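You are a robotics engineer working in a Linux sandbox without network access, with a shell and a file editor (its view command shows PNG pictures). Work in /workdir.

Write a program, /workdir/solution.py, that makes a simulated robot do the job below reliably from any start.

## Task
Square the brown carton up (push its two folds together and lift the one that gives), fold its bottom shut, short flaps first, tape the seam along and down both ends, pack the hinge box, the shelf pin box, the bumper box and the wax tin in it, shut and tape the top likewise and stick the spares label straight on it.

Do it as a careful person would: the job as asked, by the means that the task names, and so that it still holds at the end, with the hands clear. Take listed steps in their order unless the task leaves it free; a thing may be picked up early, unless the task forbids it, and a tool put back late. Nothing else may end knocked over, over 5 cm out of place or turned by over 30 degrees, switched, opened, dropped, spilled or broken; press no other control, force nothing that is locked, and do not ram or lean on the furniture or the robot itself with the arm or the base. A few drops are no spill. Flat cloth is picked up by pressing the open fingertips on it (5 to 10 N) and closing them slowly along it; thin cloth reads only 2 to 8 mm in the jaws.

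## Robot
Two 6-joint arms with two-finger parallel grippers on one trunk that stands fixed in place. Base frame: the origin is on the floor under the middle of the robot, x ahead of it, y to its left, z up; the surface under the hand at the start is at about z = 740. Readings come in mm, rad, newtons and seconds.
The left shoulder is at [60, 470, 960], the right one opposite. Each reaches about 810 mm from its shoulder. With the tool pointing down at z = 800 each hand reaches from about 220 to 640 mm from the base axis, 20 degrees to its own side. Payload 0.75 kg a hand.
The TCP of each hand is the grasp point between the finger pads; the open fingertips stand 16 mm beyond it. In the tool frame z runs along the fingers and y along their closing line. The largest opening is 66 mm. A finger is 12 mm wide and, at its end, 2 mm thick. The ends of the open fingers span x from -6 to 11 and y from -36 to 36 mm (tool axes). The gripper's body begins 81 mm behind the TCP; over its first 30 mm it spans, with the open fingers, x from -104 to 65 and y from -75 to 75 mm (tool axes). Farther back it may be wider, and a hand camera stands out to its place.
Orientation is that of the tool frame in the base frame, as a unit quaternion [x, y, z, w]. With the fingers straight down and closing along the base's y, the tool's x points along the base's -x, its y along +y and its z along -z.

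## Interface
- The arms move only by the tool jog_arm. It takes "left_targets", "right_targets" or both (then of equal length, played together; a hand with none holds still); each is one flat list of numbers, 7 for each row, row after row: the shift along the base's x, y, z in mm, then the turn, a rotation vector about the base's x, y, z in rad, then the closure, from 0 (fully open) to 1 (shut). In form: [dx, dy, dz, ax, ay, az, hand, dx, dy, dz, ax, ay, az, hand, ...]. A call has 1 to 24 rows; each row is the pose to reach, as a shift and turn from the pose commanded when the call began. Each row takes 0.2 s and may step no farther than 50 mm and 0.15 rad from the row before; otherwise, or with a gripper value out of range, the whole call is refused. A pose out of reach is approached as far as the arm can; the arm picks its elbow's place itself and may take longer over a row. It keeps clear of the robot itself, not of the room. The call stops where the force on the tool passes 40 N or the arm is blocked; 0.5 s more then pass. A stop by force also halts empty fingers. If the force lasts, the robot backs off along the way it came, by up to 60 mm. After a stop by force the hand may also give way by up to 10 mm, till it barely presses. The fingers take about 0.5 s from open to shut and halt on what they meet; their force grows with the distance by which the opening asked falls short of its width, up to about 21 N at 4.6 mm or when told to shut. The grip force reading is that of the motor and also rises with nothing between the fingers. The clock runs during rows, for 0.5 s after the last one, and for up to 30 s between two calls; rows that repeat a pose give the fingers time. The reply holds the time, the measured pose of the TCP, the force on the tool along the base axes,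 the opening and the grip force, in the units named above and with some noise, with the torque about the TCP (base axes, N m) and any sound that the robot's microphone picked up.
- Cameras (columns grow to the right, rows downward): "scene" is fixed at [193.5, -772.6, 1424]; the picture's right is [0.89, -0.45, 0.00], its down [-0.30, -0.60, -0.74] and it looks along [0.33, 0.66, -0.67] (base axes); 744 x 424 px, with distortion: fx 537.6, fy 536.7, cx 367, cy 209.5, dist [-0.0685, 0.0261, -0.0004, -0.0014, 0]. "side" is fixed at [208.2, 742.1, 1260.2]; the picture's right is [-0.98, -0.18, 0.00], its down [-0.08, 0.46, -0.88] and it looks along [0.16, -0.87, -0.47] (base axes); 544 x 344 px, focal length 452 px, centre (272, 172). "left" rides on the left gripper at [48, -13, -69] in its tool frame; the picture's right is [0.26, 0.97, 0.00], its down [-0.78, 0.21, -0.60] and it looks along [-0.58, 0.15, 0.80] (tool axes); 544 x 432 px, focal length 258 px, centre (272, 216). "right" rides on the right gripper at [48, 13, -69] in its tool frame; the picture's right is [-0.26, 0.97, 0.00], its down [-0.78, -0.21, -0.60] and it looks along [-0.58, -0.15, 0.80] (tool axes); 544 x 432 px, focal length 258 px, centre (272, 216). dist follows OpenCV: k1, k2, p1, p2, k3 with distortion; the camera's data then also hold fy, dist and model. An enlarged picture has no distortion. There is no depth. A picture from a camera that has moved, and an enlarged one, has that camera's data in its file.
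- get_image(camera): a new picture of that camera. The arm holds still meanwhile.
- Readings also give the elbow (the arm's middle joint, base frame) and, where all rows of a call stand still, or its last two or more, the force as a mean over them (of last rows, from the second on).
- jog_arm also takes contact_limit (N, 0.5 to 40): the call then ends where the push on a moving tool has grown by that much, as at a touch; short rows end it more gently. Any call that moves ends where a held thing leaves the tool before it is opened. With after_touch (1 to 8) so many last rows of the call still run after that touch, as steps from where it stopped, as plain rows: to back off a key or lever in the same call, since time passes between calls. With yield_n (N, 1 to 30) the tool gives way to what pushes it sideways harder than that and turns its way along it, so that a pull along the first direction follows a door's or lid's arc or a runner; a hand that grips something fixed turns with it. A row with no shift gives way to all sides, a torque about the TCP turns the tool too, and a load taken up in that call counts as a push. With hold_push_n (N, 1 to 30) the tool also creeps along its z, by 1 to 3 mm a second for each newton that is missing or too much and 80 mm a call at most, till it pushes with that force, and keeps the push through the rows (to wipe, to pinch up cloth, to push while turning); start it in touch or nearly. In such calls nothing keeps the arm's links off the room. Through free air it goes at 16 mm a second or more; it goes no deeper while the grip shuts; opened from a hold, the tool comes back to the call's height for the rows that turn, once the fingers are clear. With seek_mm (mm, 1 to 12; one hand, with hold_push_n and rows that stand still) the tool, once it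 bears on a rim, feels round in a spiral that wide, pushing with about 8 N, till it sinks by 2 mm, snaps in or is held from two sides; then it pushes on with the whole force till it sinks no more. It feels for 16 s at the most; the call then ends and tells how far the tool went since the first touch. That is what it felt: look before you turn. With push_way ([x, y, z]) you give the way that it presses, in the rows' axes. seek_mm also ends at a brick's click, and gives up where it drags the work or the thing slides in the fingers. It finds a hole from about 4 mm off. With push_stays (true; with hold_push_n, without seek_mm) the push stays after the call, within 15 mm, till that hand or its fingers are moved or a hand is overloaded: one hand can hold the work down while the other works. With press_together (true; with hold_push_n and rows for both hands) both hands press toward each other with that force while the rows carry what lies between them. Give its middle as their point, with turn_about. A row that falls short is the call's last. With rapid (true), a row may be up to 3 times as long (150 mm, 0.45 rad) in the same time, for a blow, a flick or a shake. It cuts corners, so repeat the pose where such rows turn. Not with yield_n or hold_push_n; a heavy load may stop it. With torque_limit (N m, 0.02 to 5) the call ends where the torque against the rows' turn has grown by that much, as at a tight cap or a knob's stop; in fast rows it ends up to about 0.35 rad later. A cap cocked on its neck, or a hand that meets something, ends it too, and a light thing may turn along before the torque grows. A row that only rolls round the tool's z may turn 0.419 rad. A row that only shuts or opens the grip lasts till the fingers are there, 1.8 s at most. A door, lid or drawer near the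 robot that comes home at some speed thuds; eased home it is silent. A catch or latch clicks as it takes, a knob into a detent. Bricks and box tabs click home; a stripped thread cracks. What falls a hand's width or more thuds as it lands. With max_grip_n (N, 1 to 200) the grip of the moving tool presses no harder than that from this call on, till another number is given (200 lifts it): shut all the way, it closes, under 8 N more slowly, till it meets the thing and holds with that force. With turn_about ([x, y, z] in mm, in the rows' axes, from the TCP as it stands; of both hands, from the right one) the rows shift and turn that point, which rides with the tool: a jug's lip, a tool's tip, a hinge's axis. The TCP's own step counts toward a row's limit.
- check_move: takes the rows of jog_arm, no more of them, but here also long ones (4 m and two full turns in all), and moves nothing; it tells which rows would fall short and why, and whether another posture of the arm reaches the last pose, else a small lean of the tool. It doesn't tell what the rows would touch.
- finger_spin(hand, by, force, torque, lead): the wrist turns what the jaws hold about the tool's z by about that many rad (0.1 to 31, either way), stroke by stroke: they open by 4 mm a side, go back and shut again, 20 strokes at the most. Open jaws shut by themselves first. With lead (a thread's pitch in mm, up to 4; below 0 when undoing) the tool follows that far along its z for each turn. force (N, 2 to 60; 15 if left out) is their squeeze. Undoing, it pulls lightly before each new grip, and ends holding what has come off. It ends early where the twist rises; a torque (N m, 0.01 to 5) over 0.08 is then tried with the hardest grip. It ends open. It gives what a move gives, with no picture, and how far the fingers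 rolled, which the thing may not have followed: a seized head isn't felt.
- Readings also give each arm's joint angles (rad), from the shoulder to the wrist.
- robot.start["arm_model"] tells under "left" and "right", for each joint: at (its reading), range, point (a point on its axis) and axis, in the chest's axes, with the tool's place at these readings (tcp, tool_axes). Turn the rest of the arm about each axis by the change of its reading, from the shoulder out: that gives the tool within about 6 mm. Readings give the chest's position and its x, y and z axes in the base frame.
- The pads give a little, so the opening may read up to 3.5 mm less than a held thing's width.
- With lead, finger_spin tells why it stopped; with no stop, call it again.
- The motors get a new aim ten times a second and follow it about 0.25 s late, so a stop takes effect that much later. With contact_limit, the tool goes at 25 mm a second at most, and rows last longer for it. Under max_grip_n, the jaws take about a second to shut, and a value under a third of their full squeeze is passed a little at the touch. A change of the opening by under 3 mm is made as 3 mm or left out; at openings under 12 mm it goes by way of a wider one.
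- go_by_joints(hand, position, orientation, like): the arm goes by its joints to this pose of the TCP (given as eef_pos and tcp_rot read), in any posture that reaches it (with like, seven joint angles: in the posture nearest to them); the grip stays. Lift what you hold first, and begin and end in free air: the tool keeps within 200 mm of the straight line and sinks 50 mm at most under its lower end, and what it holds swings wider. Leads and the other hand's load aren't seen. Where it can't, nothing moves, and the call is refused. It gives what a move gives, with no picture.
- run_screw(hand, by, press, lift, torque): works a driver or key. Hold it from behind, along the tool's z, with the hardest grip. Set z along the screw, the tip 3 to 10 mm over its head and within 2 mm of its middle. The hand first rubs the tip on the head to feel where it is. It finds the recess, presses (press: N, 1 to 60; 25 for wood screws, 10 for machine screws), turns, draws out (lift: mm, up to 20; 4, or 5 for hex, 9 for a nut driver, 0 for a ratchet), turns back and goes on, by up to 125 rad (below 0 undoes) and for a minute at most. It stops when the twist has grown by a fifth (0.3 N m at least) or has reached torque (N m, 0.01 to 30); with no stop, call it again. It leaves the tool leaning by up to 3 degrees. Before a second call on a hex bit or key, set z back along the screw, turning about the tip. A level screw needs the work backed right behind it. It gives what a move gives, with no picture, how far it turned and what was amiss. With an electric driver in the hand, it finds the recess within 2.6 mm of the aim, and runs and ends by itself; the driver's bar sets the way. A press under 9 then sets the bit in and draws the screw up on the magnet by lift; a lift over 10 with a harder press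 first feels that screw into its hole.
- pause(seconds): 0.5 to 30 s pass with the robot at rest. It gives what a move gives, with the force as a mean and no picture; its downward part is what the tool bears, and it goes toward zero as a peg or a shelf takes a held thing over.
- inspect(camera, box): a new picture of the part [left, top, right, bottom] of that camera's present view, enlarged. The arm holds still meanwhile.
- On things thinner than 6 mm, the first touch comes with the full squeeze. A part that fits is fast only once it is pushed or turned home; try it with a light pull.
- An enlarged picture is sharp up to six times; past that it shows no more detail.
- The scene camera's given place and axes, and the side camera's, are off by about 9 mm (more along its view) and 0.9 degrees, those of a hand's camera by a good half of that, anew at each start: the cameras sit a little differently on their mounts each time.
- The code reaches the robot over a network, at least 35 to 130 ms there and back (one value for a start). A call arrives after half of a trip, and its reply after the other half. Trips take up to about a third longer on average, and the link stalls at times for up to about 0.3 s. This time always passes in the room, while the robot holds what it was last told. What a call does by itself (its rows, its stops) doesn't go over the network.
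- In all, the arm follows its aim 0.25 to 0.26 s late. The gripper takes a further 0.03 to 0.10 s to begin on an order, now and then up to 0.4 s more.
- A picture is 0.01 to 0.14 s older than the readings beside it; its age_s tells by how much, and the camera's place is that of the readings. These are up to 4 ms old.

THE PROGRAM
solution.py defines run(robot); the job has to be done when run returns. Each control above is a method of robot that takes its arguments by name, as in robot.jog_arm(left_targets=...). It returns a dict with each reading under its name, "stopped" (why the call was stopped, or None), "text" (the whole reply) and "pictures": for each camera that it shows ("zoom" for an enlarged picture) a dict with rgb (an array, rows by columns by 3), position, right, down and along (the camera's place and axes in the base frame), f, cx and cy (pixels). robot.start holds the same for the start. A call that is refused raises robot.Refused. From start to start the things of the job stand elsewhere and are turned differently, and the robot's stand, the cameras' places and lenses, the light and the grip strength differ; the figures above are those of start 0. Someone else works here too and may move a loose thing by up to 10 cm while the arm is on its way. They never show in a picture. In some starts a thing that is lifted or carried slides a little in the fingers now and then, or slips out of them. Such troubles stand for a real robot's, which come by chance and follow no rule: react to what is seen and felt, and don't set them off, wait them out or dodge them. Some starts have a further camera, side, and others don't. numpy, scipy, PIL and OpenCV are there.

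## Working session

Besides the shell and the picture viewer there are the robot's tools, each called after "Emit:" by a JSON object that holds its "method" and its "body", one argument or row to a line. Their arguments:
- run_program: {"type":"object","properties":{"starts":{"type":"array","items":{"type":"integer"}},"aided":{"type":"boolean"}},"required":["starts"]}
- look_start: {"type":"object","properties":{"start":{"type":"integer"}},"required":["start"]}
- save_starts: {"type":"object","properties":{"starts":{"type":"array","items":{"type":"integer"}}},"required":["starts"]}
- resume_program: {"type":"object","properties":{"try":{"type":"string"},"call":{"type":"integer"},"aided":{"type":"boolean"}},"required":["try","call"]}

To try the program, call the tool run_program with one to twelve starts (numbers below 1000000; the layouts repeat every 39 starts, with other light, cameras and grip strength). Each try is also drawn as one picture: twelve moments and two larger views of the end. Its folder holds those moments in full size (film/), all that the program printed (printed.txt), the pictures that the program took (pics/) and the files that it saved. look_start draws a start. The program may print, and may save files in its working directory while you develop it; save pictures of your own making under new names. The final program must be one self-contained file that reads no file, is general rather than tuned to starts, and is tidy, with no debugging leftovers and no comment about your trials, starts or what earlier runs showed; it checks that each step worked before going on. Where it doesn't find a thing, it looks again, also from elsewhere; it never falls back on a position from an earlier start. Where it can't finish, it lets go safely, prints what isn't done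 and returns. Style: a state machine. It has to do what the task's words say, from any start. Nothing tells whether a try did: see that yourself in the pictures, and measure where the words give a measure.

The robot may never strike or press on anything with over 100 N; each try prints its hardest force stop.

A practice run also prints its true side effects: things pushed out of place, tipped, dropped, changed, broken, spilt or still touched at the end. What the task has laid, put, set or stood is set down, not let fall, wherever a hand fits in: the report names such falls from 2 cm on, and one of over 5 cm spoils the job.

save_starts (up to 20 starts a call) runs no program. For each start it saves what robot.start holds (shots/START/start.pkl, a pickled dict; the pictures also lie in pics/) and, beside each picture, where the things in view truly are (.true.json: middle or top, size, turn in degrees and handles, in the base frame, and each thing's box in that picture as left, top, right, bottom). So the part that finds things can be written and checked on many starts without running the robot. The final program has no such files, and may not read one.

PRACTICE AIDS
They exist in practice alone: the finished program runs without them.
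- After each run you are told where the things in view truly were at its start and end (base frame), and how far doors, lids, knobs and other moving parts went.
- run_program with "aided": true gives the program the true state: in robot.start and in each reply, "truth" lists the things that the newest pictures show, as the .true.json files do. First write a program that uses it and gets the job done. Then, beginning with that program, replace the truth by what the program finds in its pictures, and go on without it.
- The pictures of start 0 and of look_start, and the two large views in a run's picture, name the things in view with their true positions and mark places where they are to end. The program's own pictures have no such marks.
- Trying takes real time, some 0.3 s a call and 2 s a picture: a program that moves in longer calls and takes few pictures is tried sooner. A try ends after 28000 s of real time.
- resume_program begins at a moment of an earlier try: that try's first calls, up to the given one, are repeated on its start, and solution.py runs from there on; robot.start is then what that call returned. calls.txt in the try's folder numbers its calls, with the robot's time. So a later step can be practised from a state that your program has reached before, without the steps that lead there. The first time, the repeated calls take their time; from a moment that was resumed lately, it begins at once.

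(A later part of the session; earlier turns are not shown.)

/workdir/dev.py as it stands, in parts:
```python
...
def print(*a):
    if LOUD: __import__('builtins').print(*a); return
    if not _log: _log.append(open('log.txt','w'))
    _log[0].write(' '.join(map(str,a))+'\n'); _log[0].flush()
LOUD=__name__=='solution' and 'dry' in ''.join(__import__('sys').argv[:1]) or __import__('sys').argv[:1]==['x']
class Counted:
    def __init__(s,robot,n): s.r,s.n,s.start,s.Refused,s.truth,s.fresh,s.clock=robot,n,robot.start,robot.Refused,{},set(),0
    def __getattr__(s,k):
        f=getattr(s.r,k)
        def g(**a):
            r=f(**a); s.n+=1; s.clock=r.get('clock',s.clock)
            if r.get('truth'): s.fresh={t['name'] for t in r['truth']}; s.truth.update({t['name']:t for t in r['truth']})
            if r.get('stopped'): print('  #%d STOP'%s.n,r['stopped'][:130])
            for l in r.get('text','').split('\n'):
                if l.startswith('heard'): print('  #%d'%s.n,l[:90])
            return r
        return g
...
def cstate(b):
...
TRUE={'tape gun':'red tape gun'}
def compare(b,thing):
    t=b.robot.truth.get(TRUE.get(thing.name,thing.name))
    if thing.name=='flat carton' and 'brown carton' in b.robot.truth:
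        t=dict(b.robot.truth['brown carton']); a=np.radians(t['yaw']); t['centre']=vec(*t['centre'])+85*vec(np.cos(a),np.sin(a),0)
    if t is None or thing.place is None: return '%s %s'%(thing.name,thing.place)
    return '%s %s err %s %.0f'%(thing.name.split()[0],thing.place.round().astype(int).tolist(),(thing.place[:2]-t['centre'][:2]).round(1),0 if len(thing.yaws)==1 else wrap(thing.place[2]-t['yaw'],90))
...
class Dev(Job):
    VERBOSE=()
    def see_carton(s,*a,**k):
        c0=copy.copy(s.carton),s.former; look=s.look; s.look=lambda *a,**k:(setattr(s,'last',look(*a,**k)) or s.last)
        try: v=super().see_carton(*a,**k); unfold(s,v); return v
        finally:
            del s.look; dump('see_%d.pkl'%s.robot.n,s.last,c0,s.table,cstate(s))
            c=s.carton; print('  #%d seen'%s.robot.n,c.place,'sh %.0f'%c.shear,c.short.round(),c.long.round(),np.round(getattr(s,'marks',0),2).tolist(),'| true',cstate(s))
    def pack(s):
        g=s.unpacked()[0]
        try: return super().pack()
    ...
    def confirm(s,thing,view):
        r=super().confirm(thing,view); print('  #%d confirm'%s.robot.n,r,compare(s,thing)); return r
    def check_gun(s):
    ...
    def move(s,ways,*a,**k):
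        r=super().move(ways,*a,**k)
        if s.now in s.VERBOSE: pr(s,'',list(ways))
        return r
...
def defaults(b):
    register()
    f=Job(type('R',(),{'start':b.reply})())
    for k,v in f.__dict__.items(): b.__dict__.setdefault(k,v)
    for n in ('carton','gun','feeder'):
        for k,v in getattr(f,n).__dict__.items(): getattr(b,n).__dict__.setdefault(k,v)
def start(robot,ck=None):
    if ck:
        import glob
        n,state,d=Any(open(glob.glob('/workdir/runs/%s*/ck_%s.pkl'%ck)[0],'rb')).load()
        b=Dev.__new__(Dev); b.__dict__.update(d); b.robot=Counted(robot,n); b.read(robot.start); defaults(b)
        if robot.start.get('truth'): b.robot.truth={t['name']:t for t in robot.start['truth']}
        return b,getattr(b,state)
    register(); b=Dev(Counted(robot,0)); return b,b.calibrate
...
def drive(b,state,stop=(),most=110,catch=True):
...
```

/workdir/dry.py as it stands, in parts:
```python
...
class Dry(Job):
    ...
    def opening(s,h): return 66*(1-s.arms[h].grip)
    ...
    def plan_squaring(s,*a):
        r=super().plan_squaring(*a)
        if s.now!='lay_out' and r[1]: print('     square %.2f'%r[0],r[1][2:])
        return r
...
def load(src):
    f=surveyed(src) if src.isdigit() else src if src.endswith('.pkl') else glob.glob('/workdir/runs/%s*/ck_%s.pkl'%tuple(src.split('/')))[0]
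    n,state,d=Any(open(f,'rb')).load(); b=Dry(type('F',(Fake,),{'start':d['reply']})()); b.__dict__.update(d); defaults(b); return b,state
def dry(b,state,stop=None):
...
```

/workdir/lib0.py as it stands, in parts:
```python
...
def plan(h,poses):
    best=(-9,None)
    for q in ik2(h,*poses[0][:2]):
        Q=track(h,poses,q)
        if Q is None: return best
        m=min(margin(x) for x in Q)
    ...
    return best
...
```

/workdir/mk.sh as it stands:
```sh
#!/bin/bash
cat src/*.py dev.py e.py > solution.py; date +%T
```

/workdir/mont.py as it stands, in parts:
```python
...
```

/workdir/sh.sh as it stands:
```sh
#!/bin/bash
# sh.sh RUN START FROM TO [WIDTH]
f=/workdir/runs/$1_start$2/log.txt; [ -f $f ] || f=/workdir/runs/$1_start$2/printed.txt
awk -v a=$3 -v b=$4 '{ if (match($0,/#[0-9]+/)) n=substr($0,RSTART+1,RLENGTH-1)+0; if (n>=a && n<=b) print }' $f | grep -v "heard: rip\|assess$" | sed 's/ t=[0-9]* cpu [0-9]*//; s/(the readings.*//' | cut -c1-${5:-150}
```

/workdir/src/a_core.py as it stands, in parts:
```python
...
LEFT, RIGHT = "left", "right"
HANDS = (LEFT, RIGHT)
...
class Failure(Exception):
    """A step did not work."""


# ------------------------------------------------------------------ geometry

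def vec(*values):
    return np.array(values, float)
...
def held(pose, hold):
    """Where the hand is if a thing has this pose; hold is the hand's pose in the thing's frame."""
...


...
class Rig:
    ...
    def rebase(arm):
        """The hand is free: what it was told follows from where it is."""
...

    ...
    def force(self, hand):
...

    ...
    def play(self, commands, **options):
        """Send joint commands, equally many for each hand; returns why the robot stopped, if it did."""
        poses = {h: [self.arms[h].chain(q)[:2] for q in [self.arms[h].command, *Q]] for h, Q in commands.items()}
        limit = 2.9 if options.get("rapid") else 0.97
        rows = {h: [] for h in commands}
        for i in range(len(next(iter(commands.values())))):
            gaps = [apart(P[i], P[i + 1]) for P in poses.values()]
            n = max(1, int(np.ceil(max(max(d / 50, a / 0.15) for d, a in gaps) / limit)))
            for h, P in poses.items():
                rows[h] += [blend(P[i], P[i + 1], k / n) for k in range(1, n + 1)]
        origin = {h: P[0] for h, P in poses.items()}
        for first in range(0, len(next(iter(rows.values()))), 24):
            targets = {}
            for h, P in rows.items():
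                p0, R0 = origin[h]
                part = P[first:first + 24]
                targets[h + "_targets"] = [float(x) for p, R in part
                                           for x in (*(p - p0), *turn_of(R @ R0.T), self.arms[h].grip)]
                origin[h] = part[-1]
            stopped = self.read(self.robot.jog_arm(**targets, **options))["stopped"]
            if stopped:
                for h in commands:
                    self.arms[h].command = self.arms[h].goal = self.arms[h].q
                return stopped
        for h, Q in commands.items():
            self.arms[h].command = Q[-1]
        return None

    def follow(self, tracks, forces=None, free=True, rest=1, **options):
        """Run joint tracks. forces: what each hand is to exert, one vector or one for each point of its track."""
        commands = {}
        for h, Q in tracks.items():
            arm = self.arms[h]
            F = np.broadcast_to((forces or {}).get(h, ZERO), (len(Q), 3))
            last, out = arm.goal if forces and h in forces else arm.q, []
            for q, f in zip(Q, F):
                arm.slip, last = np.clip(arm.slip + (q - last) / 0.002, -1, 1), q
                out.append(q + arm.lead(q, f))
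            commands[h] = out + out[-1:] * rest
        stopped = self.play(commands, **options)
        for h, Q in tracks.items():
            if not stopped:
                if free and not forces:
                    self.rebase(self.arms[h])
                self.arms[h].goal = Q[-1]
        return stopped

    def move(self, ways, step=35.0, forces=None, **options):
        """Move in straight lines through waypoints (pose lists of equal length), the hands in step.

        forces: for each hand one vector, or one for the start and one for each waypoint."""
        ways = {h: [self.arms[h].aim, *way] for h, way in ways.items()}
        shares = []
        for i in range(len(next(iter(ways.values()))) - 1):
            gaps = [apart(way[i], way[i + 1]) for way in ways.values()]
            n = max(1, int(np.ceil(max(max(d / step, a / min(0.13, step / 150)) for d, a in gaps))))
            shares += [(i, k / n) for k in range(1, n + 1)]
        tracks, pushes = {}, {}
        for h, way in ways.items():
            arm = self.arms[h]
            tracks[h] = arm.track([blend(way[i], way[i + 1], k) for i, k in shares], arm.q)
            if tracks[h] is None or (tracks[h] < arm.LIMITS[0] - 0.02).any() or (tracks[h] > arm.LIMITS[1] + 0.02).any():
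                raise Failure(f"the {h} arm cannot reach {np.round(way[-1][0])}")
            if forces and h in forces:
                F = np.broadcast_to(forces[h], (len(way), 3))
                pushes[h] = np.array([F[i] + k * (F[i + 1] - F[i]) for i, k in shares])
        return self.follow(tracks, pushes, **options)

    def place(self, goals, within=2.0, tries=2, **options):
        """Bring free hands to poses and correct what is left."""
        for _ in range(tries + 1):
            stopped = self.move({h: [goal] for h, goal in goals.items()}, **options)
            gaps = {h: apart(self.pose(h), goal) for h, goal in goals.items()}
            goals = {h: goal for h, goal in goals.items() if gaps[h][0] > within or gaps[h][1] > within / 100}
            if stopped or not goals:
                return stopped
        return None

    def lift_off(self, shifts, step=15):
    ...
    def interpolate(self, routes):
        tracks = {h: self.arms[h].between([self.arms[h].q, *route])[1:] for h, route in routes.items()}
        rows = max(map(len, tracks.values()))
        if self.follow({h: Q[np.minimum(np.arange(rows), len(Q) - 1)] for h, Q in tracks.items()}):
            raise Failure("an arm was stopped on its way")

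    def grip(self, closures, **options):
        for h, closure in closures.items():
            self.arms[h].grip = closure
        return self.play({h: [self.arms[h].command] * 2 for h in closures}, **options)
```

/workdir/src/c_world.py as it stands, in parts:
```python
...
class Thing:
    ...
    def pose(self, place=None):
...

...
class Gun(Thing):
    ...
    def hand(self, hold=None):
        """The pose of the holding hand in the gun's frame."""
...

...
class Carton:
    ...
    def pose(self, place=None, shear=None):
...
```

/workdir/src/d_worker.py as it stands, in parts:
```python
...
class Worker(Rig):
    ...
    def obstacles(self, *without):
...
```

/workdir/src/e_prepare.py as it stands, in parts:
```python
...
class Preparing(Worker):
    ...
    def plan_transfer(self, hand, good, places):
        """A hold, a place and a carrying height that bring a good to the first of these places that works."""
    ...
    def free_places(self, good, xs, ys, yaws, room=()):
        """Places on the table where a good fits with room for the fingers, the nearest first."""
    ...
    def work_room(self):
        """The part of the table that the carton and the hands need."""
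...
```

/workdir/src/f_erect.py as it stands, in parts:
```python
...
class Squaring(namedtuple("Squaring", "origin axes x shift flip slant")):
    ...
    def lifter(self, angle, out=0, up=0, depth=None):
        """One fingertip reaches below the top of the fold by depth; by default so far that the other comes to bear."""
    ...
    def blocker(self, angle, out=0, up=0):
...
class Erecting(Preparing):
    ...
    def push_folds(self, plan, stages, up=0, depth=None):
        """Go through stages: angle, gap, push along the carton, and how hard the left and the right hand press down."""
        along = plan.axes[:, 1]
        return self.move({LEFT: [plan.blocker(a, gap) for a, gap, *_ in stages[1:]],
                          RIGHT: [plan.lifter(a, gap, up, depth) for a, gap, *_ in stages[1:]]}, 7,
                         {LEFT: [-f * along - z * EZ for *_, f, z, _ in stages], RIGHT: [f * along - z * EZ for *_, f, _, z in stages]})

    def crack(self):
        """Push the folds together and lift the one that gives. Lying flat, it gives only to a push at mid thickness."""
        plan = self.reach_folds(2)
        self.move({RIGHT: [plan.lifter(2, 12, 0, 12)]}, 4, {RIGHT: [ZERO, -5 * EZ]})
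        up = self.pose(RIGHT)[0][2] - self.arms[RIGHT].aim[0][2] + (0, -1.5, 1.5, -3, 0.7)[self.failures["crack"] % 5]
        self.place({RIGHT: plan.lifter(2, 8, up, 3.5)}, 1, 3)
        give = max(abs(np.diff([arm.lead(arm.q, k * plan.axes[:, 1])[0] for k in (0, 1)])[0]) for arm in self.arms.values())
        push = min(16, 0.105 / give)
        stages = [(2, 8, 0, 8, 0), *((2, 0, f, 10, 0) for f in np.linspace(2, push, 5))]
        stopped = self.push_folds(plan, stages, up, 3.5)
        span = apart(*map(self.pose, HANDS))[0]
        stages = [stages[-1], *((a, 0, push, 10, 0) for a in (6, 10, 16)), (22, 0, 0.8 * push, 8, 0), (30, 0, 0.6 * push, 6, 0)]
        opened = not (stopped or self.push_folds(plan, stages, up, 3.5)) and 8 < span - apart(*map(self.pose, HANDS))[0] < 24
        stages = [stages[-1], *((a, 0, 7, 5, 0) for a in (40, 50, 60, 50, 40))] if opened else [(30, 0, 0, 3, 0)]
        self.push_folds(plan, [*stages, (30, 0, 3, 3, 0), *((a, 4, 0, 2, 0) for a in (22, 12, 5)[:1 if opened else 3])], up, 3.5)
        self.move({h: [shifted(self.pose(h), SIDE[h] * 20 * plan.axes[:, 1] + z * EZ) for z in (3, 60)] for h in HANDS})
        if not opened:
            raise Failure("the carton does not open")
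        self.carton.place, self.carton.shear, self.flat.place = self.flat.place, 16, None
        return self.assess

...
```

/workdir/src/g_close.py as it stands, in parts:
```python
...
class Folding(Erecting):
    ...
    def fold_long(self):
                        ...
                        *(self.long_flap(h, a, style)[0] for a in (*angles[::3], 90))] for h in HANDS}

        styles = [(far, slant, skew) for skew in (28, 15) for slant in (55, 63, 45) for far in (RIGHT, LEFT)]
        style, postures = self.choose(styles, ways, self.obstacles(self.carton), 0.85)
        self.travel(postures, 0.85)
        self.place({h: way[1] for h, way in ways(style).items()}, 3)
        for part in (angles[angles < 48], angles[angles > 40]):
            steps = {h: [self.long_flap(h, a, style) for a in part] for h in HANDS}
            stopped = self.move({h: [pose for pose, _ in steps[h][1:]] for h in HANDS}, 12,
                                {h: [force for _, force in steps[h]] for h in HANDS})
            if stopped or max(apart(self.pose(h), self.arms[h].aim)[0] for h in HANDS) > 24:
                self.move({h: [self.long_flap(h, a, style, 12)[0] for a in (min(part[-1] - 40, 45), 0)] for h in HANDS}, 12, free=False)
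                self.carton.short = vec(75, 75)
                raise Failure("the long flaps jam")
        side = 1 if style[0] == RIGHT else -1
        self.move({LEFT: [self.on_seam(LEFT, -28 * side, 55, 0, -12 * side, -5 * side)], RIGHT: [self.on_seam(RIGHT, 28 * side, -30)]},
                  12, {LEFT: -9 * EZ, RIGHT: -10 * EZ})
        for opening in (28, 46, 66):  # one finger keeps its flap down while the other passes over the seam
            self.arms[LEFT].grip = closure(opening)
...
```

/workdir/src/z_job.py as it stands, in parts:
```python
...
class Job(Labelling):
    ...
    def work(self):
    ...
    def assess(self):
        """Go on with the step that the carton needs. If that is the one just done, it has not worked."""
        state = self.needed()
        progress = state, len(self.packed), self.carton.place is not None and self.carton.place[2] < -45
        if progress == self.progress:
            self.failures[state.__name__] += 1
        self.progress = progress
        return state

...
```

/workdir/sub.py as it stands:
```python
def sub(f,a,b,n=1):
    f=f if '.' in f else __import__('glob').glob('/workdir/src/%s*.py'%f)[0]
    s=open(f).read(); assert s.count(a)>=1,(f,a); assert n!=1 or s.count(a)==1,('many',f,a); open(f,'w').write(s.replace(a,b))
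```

View /workdir/v/a.png

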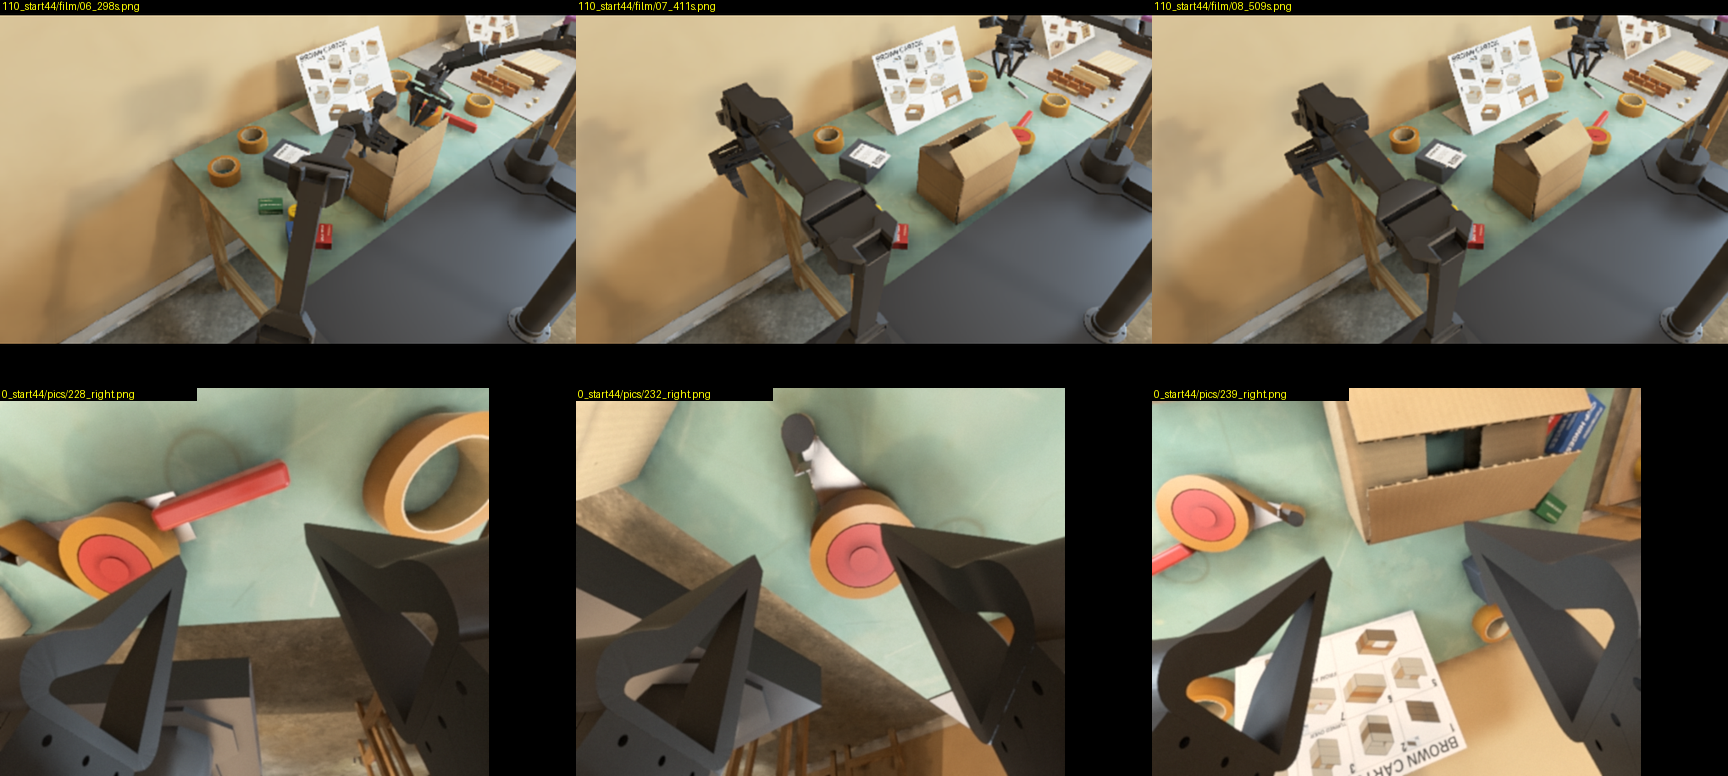

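```bash
cd /workdir; ./sh.sh 110 50 245 365 190; sed -n '340,356p' runs/110_start50/calls.txt | tr '\n' ';'; echo; ./sh.sh 110 56 440 500 170; ls runs/110_start50/film | tr '\n' ' '; ls runs/110_start50/pics | grep png | tail -42 | tr '\n' ' '
```

```text
  #247 seen [ 340.5 -152.     0.5] sh 94 [90. 90.] [90. 90.] [1.82] | true c[341, -146, 876] y0.5 bBf=90 fBf=90 lBf=93 lw=92 rBf=93
== #247 roll
  #257 STOP stopped in row 19 (right hand): the force on the tool passed its limit at 43 N 
  #258 STOP stopped in row 11 (right hand): the force on the tool passed its limit at 40 N 
  #264 seen [ 555.  -136.    -0.5] sh 90 [0. 0.] [0. 0.] [1.11, 0.87] | true c[556, -132, 829] y-0.2 bBf=90 lw=92 rBf=92
== #264 stand
  #280 seen [ 352.5 -151.     0.2] sh 90 [0. 0.] [1. 1.] [1.15, 0.87] | true c[354, -148, 792] y0.2 lBf=91 lw=92 rBf=90
== #280 flare
  #288 seen [ 349.  -148.     3.2] sh 90 [0. 0.] [-38. -38.] [1.12] | true c[354, -144, 792] y4.0 btf=-47 ftf=-48 lBf=90 lw=92 rBf=90
== #288 pack
== #288 relay
  #291 confirm True hinge [399, 185, 31] err [-1.2 -3. ] -0
== #300 pack
  #303 confirm True hinge [288, 60, 1] err [-3.2 -3.1] -0
  packed hinge [367, -145, 3] err [-1.6 -1.6] -1 [369.0, -143.0, 764.0] 0
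  #322 seen [ 349.  -147.5    3. ] sh 90 [0. 0.] [-38. -38.] [1.11] | true c[354, -144, 792] y4.0 btf=-47 ftf=-48 lBf=90 lw=92 rBf=90
== #322 pack
== #322 relay
  #325 confirm True wax [397, 269, 0] err [-0.1 -3.3] 0
== #334 pack
  #337 confirm True wax [294, 61, 0] err [ 0.8 -4.3] 0
  #346 STOP stopped in row 5 (right hand): the held thing left the tool; the commanded pose is now the measured one
  #351 heard: thud
pack: the wax tin does not show in the carton
== #352 recover
  #359 seen [ 349.  -147.5    3. ] sh 90 [0. 0.] [-38. -38.] [1.11] | true c[412, -236, 792] y57.4 bBf=90 btf=-47 fBf=90 ftf=-48 rBf=90 rtf=18
assess: the carton is not as it should be
== #359 recover
340 689.8 s jog_arm;341 691.2 s jog_arm;342 692.2 s jog_arm;343 694.0 s jog_arm;344 698.5 s jog_arm;345 699.5 s jog_arm;346 701.3 s jog_arm;347 706.5 s jog_arm;348 707.5 s jog_arm;349 708.7 s jog_arm;350 710.9 s jog_arm;351 713.5 s jog_arm;352 713.5 s get_image;353 714.9 s jog_arm;354 718.1 s jog_arm;355 718.1 s get_image;356 718.2 s get_image;
== #444 pack
  #447 confirm True shelf [289, 53, -1] err [-1.6  0. ] 0
  #454 STOP stopped in row 5 (right hand): the held thing left the tool; the commanded pose is now the measured one
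pack: the shelf pin box is not to be found
== #481 recover
  #487 seen [ 351.5 -155.5    3.2] sh 90 [0. 0.] [-44. -44.] [1.13] | true c[353, -156, 792] y3.8 btf=-48 ftf=-45 lBf=90 lw=92 rBf=90
== #487 pack
  #490 confirm True shelf [287, 48, -1] err [-2.4 -0.3] 0
  packed shelf [338, -157, 2] err [-1.3 -0.3] -1 [339.0, -157.0, 799.0] 0
00_0s.png 01_26s.png 02_63s.png 03_119s.png 04_153s.png 05_195s.png 06_292s.png 07_363s.png 08_458s.png 09_575s.png 10_791s.png 11_902s.png 409_left.png 410_right.png 414_left.png 415_right.png 418_left.png 419_right.png 424_left.png 425_right.png 429_left.png 430_right.png 435_left.png 436_right.png 440_left.png 441_right.png 447_left.png 448_right.png 452_left.png 453_right.png 458_left.png 459_right.png 463_left.png 464_right.png 469_left.png 470_right.png 474_left.png 475_right.png 481_left.png 482_right.png 486_left.png 487_right.png 492_left.png 493_right.png 497_left.png 498_right.png 503_left.png 504_right.png 508_left.png 509_right.png 515_left.png 516_right.png 520_left.png 521_right.png 
```

```bash
cd /workdir; ./sh.sh 110 47 0 200 200 | head -50; echo; ./sh.sh 110 49 0 240 190 | head -58
```

```text
== #0 calibrate
== #47 survey
== #47 lay_out
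   flat [517, -307, -23] err [-2.9  2.2] 0 | label [639, 66, -4] err [-1.1  4.5] -2 | tape [458, -640, 6] err [-0.5  2.2] 1 | hinge [395, -46, -4] err [-3.2  1.6] 0 | wax [483, 140, 0] err [-2.4  1.9]
   station [ 376. -150.] bench [ 426.9 -232.1  -22.9]
== #47 clear
  #49 confirm True bumper [504, 26, 80] err [-2.7  2.5] 1
== #62 clear
  #64 confirm True hinge [395, -47, -4] err [-3.2  0.9] 0
clear: the hinge box is not in the grip
== #72 recover
== #75 clear
  #77 confirm False hinge [357, -133, -11] err [-3.7 -8.7] -0
  #80 confirm True hinge [361, -124, -11] err [0.4 0.1] -0
== #92 clear
== #92 drag
== #100 drag
== #109 drag
== #112 crack
crack: the carton does not open
== #126 recover
== #131 clear
== #131 drag
== #134 crack
crack: the carton does not open
== #147 recover
== #152 clear
== #152 drag
== #155 crack
crack: the hands cannot get at the carton's folds
== #155 recover
== #158 clear
== #158 drag
== #161 crack
crack: the hands cannot get at the carton's folds
== #161 recover
== #164 clear
== #164 drag
== #167 crack
crack: the hands cannot get at the carton's folds
== #167 recover
== #170 clear
== #170 drag
== #173 crack
crack: the carton does not open
Not done: squaring the carton up, shutting and taping the bottom, packing the hinge box, packing the wax tin, packing the shelf pin box, packing the bumper box, shutting and taping the top, sticking t
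END failures {'clear': 1, 'crack': 6}

== #0 calibrate
== #47 survey
== #47 lay_out
   flat [430, -272, 1] err [-2.7 -2.1] -0 | label [625, 62, -3] err [ 2.1 -3.9] -6 | tape [494, -591, -6] err [-5.1 -1.3] 0 | hinge [500, 274, 164] err [ 1.1 -1.8] 0 | wax [289, 20, 0] err [
   station [ 350. -150.] bench [ 429.8 -272.1    0.8]
== #47 clear
  #49 confirm True bumper [390, 118, 34] err [-0.4 -1.4] -0
clear: the bumper box is not in the grip
== #57 recover
== #60 clear
  #62 confirm False bumper [297, 146, 33] err [-0.8 -1.5] 1
  #64 confirm True bumper [297, 146, 32] err [-1.1 -1.5] -0
== #74 clear
  #76 confirm True wax [290, 21, 0] err [-0.4 -0.2] 0
== #88 clear
  #90 confirm True shelf [462, 2, 119] err [-1.1 -2.2] -1
== #103 clear
== #103 drag
== #106 crack
crack: the carton does not open
== #117 recover
== #122 clear
== #122 drag
== #130 drag
== #133 crack
  #149 seen [ 432.1 -265.5   13. ] sh 14 [0. 0.] [0. 0.] [0.98] | true c[435, -267, 765] y12.4 lw=14
== #149 square
  #165 seen [ 417.8 -188.3   12. ] sh 82 [0. 0.] [0. 0.] [1.0] | true c[420, -187, 828] y12.3 lw=82
== #165 stand
  #178 seen [ 354.  -145.5   -2. ] sh 82 [0. 0.] [2. 2.] [1.01, 0.64] | true c[354, -144, 876] y-2.6 lw=83
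== #178 fold_short
  #187 seen [ 341.  -101.5   37.8] sh 70 [90. 90.] [-17. -17.] [0.87] | true c[355, -108, 876] y57.9 lw=60
== #187 shift
  #203 seen [ 356.5 -151.    26. ] sh 70 [90. 90.] [3. 3.] [0.97] | true c[355, -147, 876] y25.3 lw=65
== #203 shift
  #215 seen [ 337.5 -153.     5. ] sh 88 [90. 90.] [-1. -1.] [0.94] | true c[342, -150, 876] y3.5 lw=86
== #215 fold_long
  #222 STOP stopped in row 6 (left hand): the force on the tool passed its limit at 62 N 
== #227 fetch_gun
   taped ..................
  #229 seen [ 331.5 -129.    -5. ] sh 86 [90. 90.] [90. 80.] [0.99] | true c[334, -127, 876] y-5.7 bBf=81 fBf=75 lBf=-9 lw=86 rBf=-8
fetch_gun: the long flaps are not held down
== #229 recover
  #235 seen [ 330.5 -124.5   -6.5] sh 85 [90. 90.] [65. 65.] [0.99] | true c[334, -122, 876] y-6.6 bBf=46 fBf=47 lw=86 rBf=-7
== #235 shift
  #237 STOP stopped in row 3 (left hand): the force on the tool passed its limit at 42 N 
  #238 STOP stopped in row 13 (left hand): the force on the tool passed its limit at 40 N 
```

```bash
cd /workdir; for d in runs/108_* runs/110_*; do f=$d/printed.txt; echo -n "${d#runs/} "; grep -m1 "^   flat" $f | cut -c8-26 | tr '\n' ' '; grep -m1 "station" $f | sed 's/.*bench//' | tr '\n' ' '; echo -n "drags $(grep -c ' drag$' $f) cracks $(grep -c ' crack$' $f) | "; grep -A12 -m1 ' square$' $f | grep seen | head -3 | sed 's/.*true//; s/bBf.*lBf/lBf/' | tr '\n' ';'; echo; done
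```

```text
108_start1  [361, -284, 0] err  [ 360.7 -284.    -0.4] drags 1 cracks 1 |  c[356, -310, 828] y3.3 lw=79; c[356, -320, 826] y3.1 lw=73; c[358, -342, 815] y3.1 lw=57;
108_start17  [386, -219, -23] e  [ 385.9 -219.4  -22.9] drags 1 cracks 1 |  c[424, -148, 828] y-23.0 lw=93; c[356, -146, 876] y0.0 lw=89; c[356, -148, 876] y0.2 lBf=93 lw=89 rBf=91;
108_start31  [485, -317, -3] er  [ 409.6 -286.6   -2.6] drags 4 cracks 2 |  c[404, -252, 828] y-1.7 lw=93; c[350, -150, 876] y0.7 lw=88; c[351, -148, 876] y0.9 lBf=91 lw=89 rBf=93;
108_start7  [398, -187, 9] err  [ 398.2 -187.1    9. ] drags 1 cracks 1 |  c[392, -103, 829] y9.2 lw=87; c[380, -146, 876] y-0.2 lw=88; c[380, -146, 876] y-0.2 lBf=91 lw=89 rBf=93;
110_start40  [361, -283, 0] err  [ 360.7 -283.4    0. ] drags 1 cracks 1 |  c[361, -256, 829] y1.9 lw=88; c[350, -150, 876] y0.7 lw=87; c[352, -147, 876] y1.4 lBf=93 lw=88 rBf=93;
110_start41  [445, -218, 13] er  [ 430.2 -203.2   12.8] drags 2 cracks 1 |  c[407, -118, 829] y13.3 lw=87; c[379, -157, 876] y-0.5 lw=87; c[379, -154, 876] y1.4 lBf=94 lw=88 rBf=93;
110_start42  [441, -342, 14] er  [ 470.9 -311.6   13.9] drags 2 cracks 1 |  c[442, -230, 829] y15.5 lw=92; c[350, -143, 876] y0.7 lw=89; c[350, -145, 876] y1.2 lBf=93 lw=89 rBf=93;
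110_start43  [460, -225, -26] e  [ 445.3 -209.9  -25.9] drags 2 cracks 1 |  c[468, -164, 829] y-22.5 lw=92; c[380, -147, 876] y-0.5 lw=89; c[382, -146, 876] y-0.5 lBf=91 lw=88 rBf=91;
110_start44  [444, -277, 2] err  [ 429.3 -277.2    2.2] drags 2 cracks 1 |  c[431, -194, 829] y-2.4 ltf=4 lw=90; c[343, -146, 876] y0.9 ltf=4 lw=88; c[341, -161, 876] y3.8 lBf=93 ltf=4 lw=89 rBf=93;
110_start45  [379, -228, -12] e  [ 379.1 -228.3  -12.4] drags 1 cracks 1 |  c[398, -170, 829] y-12.1 lw=92; c[350, -135, 876] y-1.2 lw=89; c[350, -136, 876] y-0.5 lBf=93 lw=90 rBf=94;
110_start47  [517, -307, -23] e  [ 426.9 -232.1  -22.9] drags 8 cracks 6 | 
110_start49  [430, -272, 1] err  [ 429.8 -272.1    0.8] drags 3 cracks 2 |  c[420, -187, 828] y12.3 lw=82; c[354, -144, 876] y-2.6 lw=83; c[355, -108, 876] y57.9 lw=60;
110_start50  [326, -152, 3] err  [ 326.5 -152.     3. ] drags 1 cracks 1 |  c[334, -176, 828] y2.8 lw=93; c[352, -142, 876] y0.0 lw=89; c[353, -141, 876] y0.0 lBf=93 lw=89 rBf=93;
110_start51  [461, -182, 0] err  [ 460.9 -181.9    0. ] drags 1 cracks 1 |  c[462, -146, 829] y1.4 lw=93; c[375, -146, 876] y0.5 lw=88; c[376, -144, 876] y0.7 lBf=93 lw=90 rBf=93;
110_start52  [375, -124, -12] e  [ 374.8 -123.7  -11.6] drags 1 cracks 1 |  c[378, -70, 829] y-11.6 lw=92; c[350, -142, 876] y-0.5 lw=89; c[352, -144, 876] y-0.2 lBf=93 lw=89 rBf=91;
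110_start56  [387, -221, -23] e  [ 386.8 -220.9  -22.9] drags 1 cracks 1 |  c[418, -151, 829] y-21.7 lw=92; c[352, -144, 876] y0.2 lw=89; c[352, -147, 876] y0.7 lBf=92 lw=90 rBf=91;
```

```bash
cd /workdir; ./sh.sh 110 42 0 135 420 | head -32; ls runs/110_start42/pics | grep png | sed -n '24,36p' | tr '\n' ' '; echo;  ./sh.sh 110 51 0 100 420 | head -22
```

```text
== #0 calibrate
== #47 survey
== #47 lay_out
   flat [441, -342, 14] err [-0.7 -3.1] -0 | label [566, 68, -12] err [ 2.9 -4.8] -4 | tape [438, -622, 1] err [-3.4 -1.2] -0 | hinge [328, -62, 156] err [-0.7 -1.6] 0 | wax [444, -12, 0] err [ 1.1 -1.3] 0 | shelf [425, 83, 116] err [ 1.2 -1.6] -1 | bumper [296, 124, 116] err [ 1.  -0.3] 0 front 217.0
   station [ 350. -150.] bench [ 470.9 -311.6   13.9]
== #47 clear
  #49 confirm True bumper [296, 124, 116] err [ 1.  -0.3] 0
== #61 clear
  #64 confirm True shelf [425, 83, 117] err [ 0.9 -1.6] -0
  #69 STOP stopped in row 2 (left hand): the force on the tool passed its limit at 47 N 
clear: the shelf pin box is not in the grip
== #72 recover
== #75 clear
  #77 confirm True shelf [425, 85, 117] err [ 0.9 -1.8] -0
  #80 STOP stopped in row 2 (left hand): the force on the tool passed its limit at 40 N 
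clear: the shelf pin box is not in the grip
== #83 recover
== #86 clear
  #88 confirm True shelf [424, 85, 117] err [ 1.3 -1.4] 0
== #101 clear
  #103 confirm True wax [445, -13, 0] err [ 2.  -1.6] 0
== #115 clear
  #117 confirm True hinge [329, -62, 155] err [-0.1 -1.6] -1
== #129 clear
== #129 drag
059_right.png 063_left.png 076_left.png 080_left.png 095_left.png 107_left.png 122_left.png 124_left.png 138_left.png 140_left.png 153_left.png 155_left.png 156_right.png 
== #0 calibrate
== #47 survey
== #47 lay_out
   flat [461, -182, 0] err [0.9 1.1] 0 | label [631, 145, -3] err [0.1 3.2] -3 | tape [476, -527, 11] err [1.5 1.6] 1 | hinge [333, 82, 137] err [0.9 0.5] -1 | wax [325, 289, 0] err [0.9 3.3] 0 | shelf [524, 84, 176] err [2.4 0.9] -1 | bumper [495, 215, 70] err [1.1 0.8] 0 front 269.0
   station [ 379. -150.] bench [ 460.9 -181.9    0. ]
== #47 clear
  #49 confirm True shelf [522, 83, 177] err [0.5 0.3] 0
== #60 clear
  #62 confirm True hinge [333, 81, 138] err [1.2 0.2] 0
  #64 STOP stopped in row 5 (left hand): the force on the tool passed its limit at 40 N 
clear: the hinge box is not in the grip
== #67 recover
== #70 clear
  #72 confirm False hinge [366, 84, 138] err [ 2.8 -0.3] 0
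  #74 confirm True hinge [364, 84, 138] err [1.5 0.3] -0
== #85 clear
== #85 drag
== #88 crack
```

```bash
cd /workdir; python3 mont.py v/a.png 3 1 runs/110_start42/pics/{080,095,107}_left.png; sed -n '60,84p' runs/110_start42/calls.txt | tr '\n' ';'
```

```text
60 136.6 s jog_arm;61 136.7 s get_image;62 142.7 s jog_arm;63 143.5 s jog_arm;64 143.5 s get_image;65 145.1 s jog_arm;66 146.1 s jog_arm;67 147.1 s jog_arm;68 148.5 s jog_arm;69 149.5 s jog_arm;70 151.6 s jog_arm;71 153.2 s jog_arm;72 154.2 s jog_arm;73 155.4 s jog_arm;74 156.4 s jog_arm;75 158.6 s jog_arm;76 160.2 s jog_arm;77 160.3 s get_image;78 161.9 s jog_arm;79 163.3 s jog_arm;80 164.4 s jog_arm;81 166.5 s jog_arm;82 167.7 s jog_arm;83 168.7 s jog_arm;84 169.9 s jog_arm;
```

View /workdir/v/a.png

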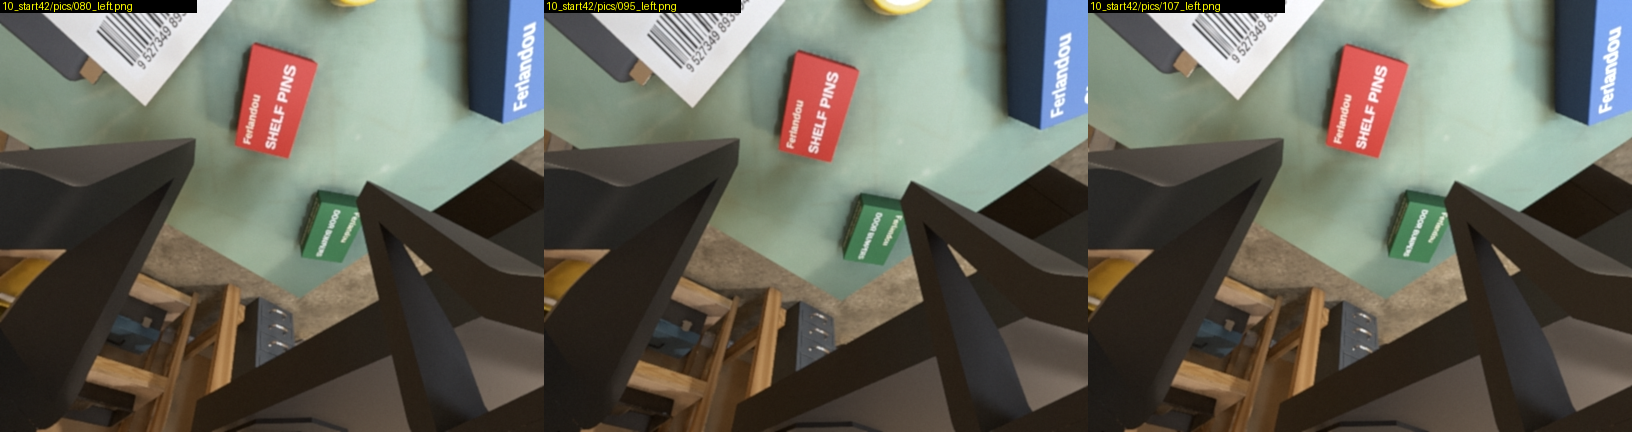

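```bash
cd /workdir; cat > t.py <<'EOF'
from sub import sub
sub('a_','''    """A step did not work."""
''','''    """A step did not work."""


class Stopped(Failure):
    """The robot ended a move by itself: it met something, or lost what it held."""
''')
sub('a_','''equally many for each hand; returns why the robot stopped, if it did."""''','''equally many for each hand."""''')
sub('a_','''                return stopped
        for h, Q in commands.items():
            self.arms[h].command = Q[-1]
        return None
''','''                raise Stopped(stopped)
        for h, Q in commands.items():
            self.arms[h].command = Q[-1]
''')
sub('a_','''        stopped = self.play(commands, **options)
        for h, Q in tracks.items():
            if not stopped:
                if free and not forces:
                    self.rebase(self.arms[h])
                self.arms[h].goal = Q[-1]
        return stopped
''','''        self.play(commands, **options)
        for h, Q in tracks.items():
            if free and not forces:
                self.rebase(self.arms[h])
            self.arms[h].goal = Q[-1]
''')
sub('a_','        return self.follow(tracks, pushes, **options)','        self.follow(tracks, pushes, **options)')
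sub('a_','''            stopped = self.move({h: [goal] for h, goal in goals.items()}, **options)''','''            self.move({h: [goal] for h, goal in goals.items()}, **options)''')
sub('a_','''            if stopped or not goals:
                return stopped
        return None
''','''            if not goals:
                return
''')
sub('a_','''        if self.follow({h: Q[np.minimum(np.arange(rows), len(Q) - 1)] for h, Q in tracks.items()}):
            raise Failure("an arm was stopped on its way")
''','''        self.follow({h: Q[np.minimum(np.arange(rows), len(Q) - 1)] for h, Q in tracks.items()})
''')
sub('a_','        return self.play({h: [self.arms[h].command] * 2 for h in closures}, **options)','        self.play({h: [self.arms[h].command] * 2 for h in closures}, **options)')
sub('f_','        return self.move({LEFT: [plan.blocker(a, gap)','        self.move({LEFT: [plan.blocker(a, gap)')
sub('f_','''                          RIGHT: [plan.lifter(a, gap, up, depth) for a, gap, *_ in stages[1:]]}, 7,
                         {LEFT''','''                   RIGHT: [plan.lifter(a, gap, up, depth) for a, gap, *_ in stages[1:]]}, 7,
                  {LEFT''')
sub('f_','        stopped = self.push_folds(plan, stages, up, 3.5)','        self.push_folds(plan, stages, up, 3.5)')
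sub('f_','''        opened = not (stopped or self.push_folds(plan, stages, up, 3.5)) and 8''','''        self.push_folds(plan, stages, up, 3.5)
        opened = 8''')
sub('g_','''            stopped = self.move({h: [pose for pose, _ in steps[h][1:]] for h in HANDS}, 12,
                                {h: [force for _, force in steps[h]] for h in HANDS})
            if stopped or max(''','''            self.move({h: [pose for pose, _ in steps[h][1:]] for h in HANDS}, 12, {h: [force for _, force in steps[h]] for h in HANDS})
            if max(''')
sub('dev.py','''    VERBOSE=()
''','''    VERBOSE=(); now=''
    def read(s,reply):
        r=super().read(reply)
        if hasattr(s.robot,'n') and 'left_opening' in reply and not LOUD:
            if not _trace: _trace.append(open('trace.txt','w'))
            I=lambda v:','.join(str(int(round(x))) for x in v); o=[]
            for h in getattr(s,'moved',HANDS):
                p,R=s.pose(h); t=getattr(s,'target',{}).get(h)
                o.append('%s[%s]%s F[%s] o%.0f'%(h[0],I(p),'' if t is None else ' e[%s]'%I(p-s.arms[h].pose(t)[0]),I(s.force(h)),s.opening(h)))
            T=s.robot.truth; name=s.carrying[1].name if getattr(s,'carrying',0) else 'red tape gun' if getattr(s,'gun',0) and s.gun.hold is not None else 'spares label' if 'label' in s.now else getattr(s,'watch','')
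            _trace[0].write('#%d %s %s %s %s\\n'%(s.robot.n,s.now,' '.join(o),cstate(s),'%s%s[%s] y%.0f t%.0f'%('' if name in s.robot.fresh else '~',name[:5],I(T[name]['centre']),T[name].get('yaw',0),T[name].get('tilt',0)) if name in T else '')); _trace[0].flush()
        return r
    def follow(s,tracks,*a,**k):
        s.target={h:Q[-1] for h,Q in tracks.items()}
        try: return super().follow(tracks,*a,**k)
        finally: s.target={}
    def play(s,commands,**k):
        s.moved=list(commands); return super().play(commands,**k)
''')
sub('dev.py','_log=[]','_log=[]; _trace=[]')
sub('dev.py',"r=super().confirm(thing,view); print","s.watch=TRUE.get(thing.name,thing.name); r=super().confirm(thing,view); print")
EOF
python3 t.py
cat > tr.sh <<'EOF'
#!/bin/bash
# tr.sh RUN START FROM TO [WIDTH]
awk -v a=$3 -v b=$4 '{ n=substr($1,2)+0; if (n>=a && n<=b) print }' /workdir/runs/$1_start$2*/trace.txt | cut -c1-${5:-170}
EOF
chmod +x tr.sh
cat > e.py <<'EOF'
def run(robot):
    b,s=start(robot,('110_start47',112))
    pf=b.push_folds
    def stepwise(plan,stages,*a):
        for i in range(len(stages)-1):
            pf(plan,stages[i:i+2],*a)
            t=b.robot.truth['brown carton']; print('   ',np.round(stages[i+1],1),b.robot.n,t['centre'],t['yaw'],t['tilt'],cstate(b))
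    b.push_folds=stepwise
    print(b.flat.place,b.plan_squaring(b.flat.place,b.obstacles(b.flat,b.carton))[:2],compare(b,b.flat))
    drive(b,s,most=1)
EOF
./mk.sh; cat > t2.py <<'EOF'
import sys; sys.argv=['x']; exec(open('/workdir/dry.py').read())
b,s=load('110_start42/61'); g=b.goods[2]
room=b.work_room(); places=b.free_places(g,np.arange(220,500,15),np.arange(110,440,15),range(0,360,30),room)
h,place,height,q=b.plan_transfer(LEFT,g,places[:40]); print(h,place,height,q.round(2)); print(np.round(b.arms[LEFT].errors,3).tolist())
EOF
python3 t2.py
```

```text
15:48:10
(array([ 0.,  0., 21.]), array([[-1.,  0.,  0.],
       [ 0.,  1.,  0.],
       [ 0.,  0., -1.]])) [430. 140. 120.] 12 [ 0.8  0.7  1.1 -0.   1.4  2.9]
[0.0, -0.006, -0.003, 0.012, -0.006, -0.008, 2.305, 1.378, 1.227, -0.003, 0.014, -0.0, -1.979, -2.793, -3.477, -0.002, 0.006, 0.001]
```

Emit:
{"method": "resume_program", "body": {
  "try": "110_start47",
  "call": 112,
  "aided": true
}}

```text
start 47: the program crashed; ended at 214 s after 0 calls; force stops 0; side effects: none; picture: runs/111_start47/film.png
truly, at the start (base frame, mm): brown carton middle [553.0, -231.0, 742.0], turned -113.0 degrees; hinge box middle [398.0, -48.0, 760.0], turned 176.0 degrees; brown carton inside top [512.0, -213.0, 828.0], turned -113.0 degrees; shelf pin box middle [375.0, 139.0, 755.0], turned -36.0 degrees; bumper box middle [507.0, 23.0, 752.0], turned -101.0 degrees; wax tin middle [485.0, 138.0, 757.0], turned -115.0 degrees; spares label middle [614.0, 63.0, 815.0], turned -92.0 degrees; brown carton back bottom flap middle [399.0, -350.0, 752.0], turned to 0.0 degrees (shut 90.0, open 0.0); brown carton back wall middle [485.0, -387.0, 752.0], turned to 178.0 degrees (shut 90.0, open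 0.0); brown carton right bottom flap middle [389.0, -384.0, 745.0], turned to -0.0 degrees (shut 90.0, open 0.0); brown carton right wall middle [471.0, -420.0, 745.0], turned to 2.0 degrees (shut 90.0, open 0.0); brown carton front bottom flap middle [467.0, -194.0, 742.0], turned to 0.0 degrees (shut 90.0, open 0.0); brown carton left bottom flap middle [484.0, -163.0, 749.0], turned to 0.0 degrees (shut 90.0, open 0.0); brown carton back top flap middle [571.0, -424.0, 752.0], turned to 0.0 degrees (shut 90.0, open 0.0); brown carton left wall middle [567.0, -199.0, 749.0], turned to 2.0 degrees (shut 90.0, open 0.0); brown carton right top flap middle [554.0, -455.0, 745.0], turned to -0.0 degrees (shut 90.0, open 0.0)
truly, at the end (base frame, mm): brown carton middle [473.0, -158.0, 742.0], turned -120.0 degrees; hinge box middle [402.0, 211.0, 760.0], turned -179.0 degrees; brown carton inside top [434.0, -136.0, 828.0], turned -120.0 degrees; shelf pin box middle [375.0, 139.0, 755.0], turned -36.0 degrees; bumper box middle [498.0, 217.0, 752.0], turned -91.0 degrees; wax tin middle [485.0, 138.0, 757.0], turned -115.0 degrees; spares label middle [614.0, 63.0, 815.0], turned -92.0 degrees; brown carton left bottom flap middle [412.0, -83.0, 749.0], turned to 0.0 degrees (shut 90.0, open 0.0); brown carton front bottom flap middle [391.0, -111.0, 742.0], turned to 0.0 degrees (shut 90.0, open 0.0); brown carton left wall middle [490.0, -127.0, 749.0], turned to 2.0 degrees (shut 90.0, open 0.0); brown carton right top flap middle [450.0, -380.0, 745.0], turned to -0.0 degrees (shut 90.0, open 0.0); brown carton back top flap middle [471.0, -352.0, 752.0], turned to 0.0 degrees (shut 90.0, open 0.0); brown carton right wall middle [372.0, -336.0, 745.0], turned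 to 2.0 degrees (shut 90.0, open 0.0); brown carton back wall middle [389.0, -305.0, 752.0], turned to 178.0 degrees (shut 90.0, open 0.0); brown carton right bottom flap middle [293.0, -292.0, 745.0], turned to -0.0 degrees (shut 90.0, open 0.0); brown carton back bottom flap middle [307.0, -259.0, 751.0], turned to 0.4 degrees (shut 90.0, open 0.0)
truly, parts that move: brown carton back bottom flap turns from 90 (shut) to 0 (open) degrees: 0 at the start, 0 to 0.4 on the way, 0.4 at the end; brown carton back wall turns from 90 (shut) to 0 (open) degrees: 178 at the start, 178 to 178 on the way, 178 at the end; brown carton right bottom flap turns from 90 (shut) to 0 (open) degrees: -0 at the start, -0 to -0 on the way, -0 at the end; brown carton right wall turns from 90 (shut) to 0 (open) degrees: 2 at the start, 2 to 2 on the way, 2 at the end; brown carton front bottom flap turns from 90 (shut) to 0 (open) degrees: 0 at the start, 0 to 0 on the way, 0 at the end; brown carton left bottom flap turns from 90 (shut) to 0 (open) degrees: 0 at the start, 0 to 0 on the way, 0 at the end; brown carton back top flap turns from 90 (shut) to 0 (open) degrees: 0 at the start, 0 to 0 on the way, 0 at the end; brown carton left wall turns from 90 (shut) to 0 (open) degrees: 2 at the start, 2 to 2 on the way, 2 at the end
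Traceback (most recent call last):
  File "solution.py", line 2389, in run
    b,s=start(robot,('110_start47',112))
        ~~~~~^^^^^^^^^^^^^^^^^^^^^^^^^^^
  File "solution.py", line 2335, in start
    n,state,d=Any(open(glob.glob('/workdir/runs/%s*/ck_%s.pkl'%ck)[0],'rb')).load()
              ~~~~~~~~~~~~~~~~~~~~~~~~~~~~~~~~~~~~~~~~~~~~~~~~~~~~~~~~~~~~~~~~~~~^^
  File "solution.py", line 2229, in __getattr__
    f=getattr(s.r,k)
              ^^^
  File "solution.py", line 2229, in __getattr__
    f=getattr(s.r,k)
              ^^^
  File "solution.py", line 2229, in __getattr__
    f=getattr(s.r,k)
              ^^^
RecursionError: maximum recursion depth exceeded
```

```bash
cd /workdir; cat > t.py <<'EOF'
from sub import sub
sub('dev.py','''    def __getattr__(s,k):
        f=getattr(s.r,k)''','''    def __getattr__(s,k):
        if k=='r' or k.startswith('__'): raise AttributeError(k)
        f=getattr(s.r,k)''')
sub('dev.py','b.robot=Counted(robot,n); b.read(robot.start); defaults(b)','b.robot=Counted(robot,n); b.progress=None; defaults(b); b.read(robot.start)')
sub('z_','progress = state, len','progress = state.__name__, len')
EOF
python3 t.py; ./mk.sh
```

```text
15:51:47
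```

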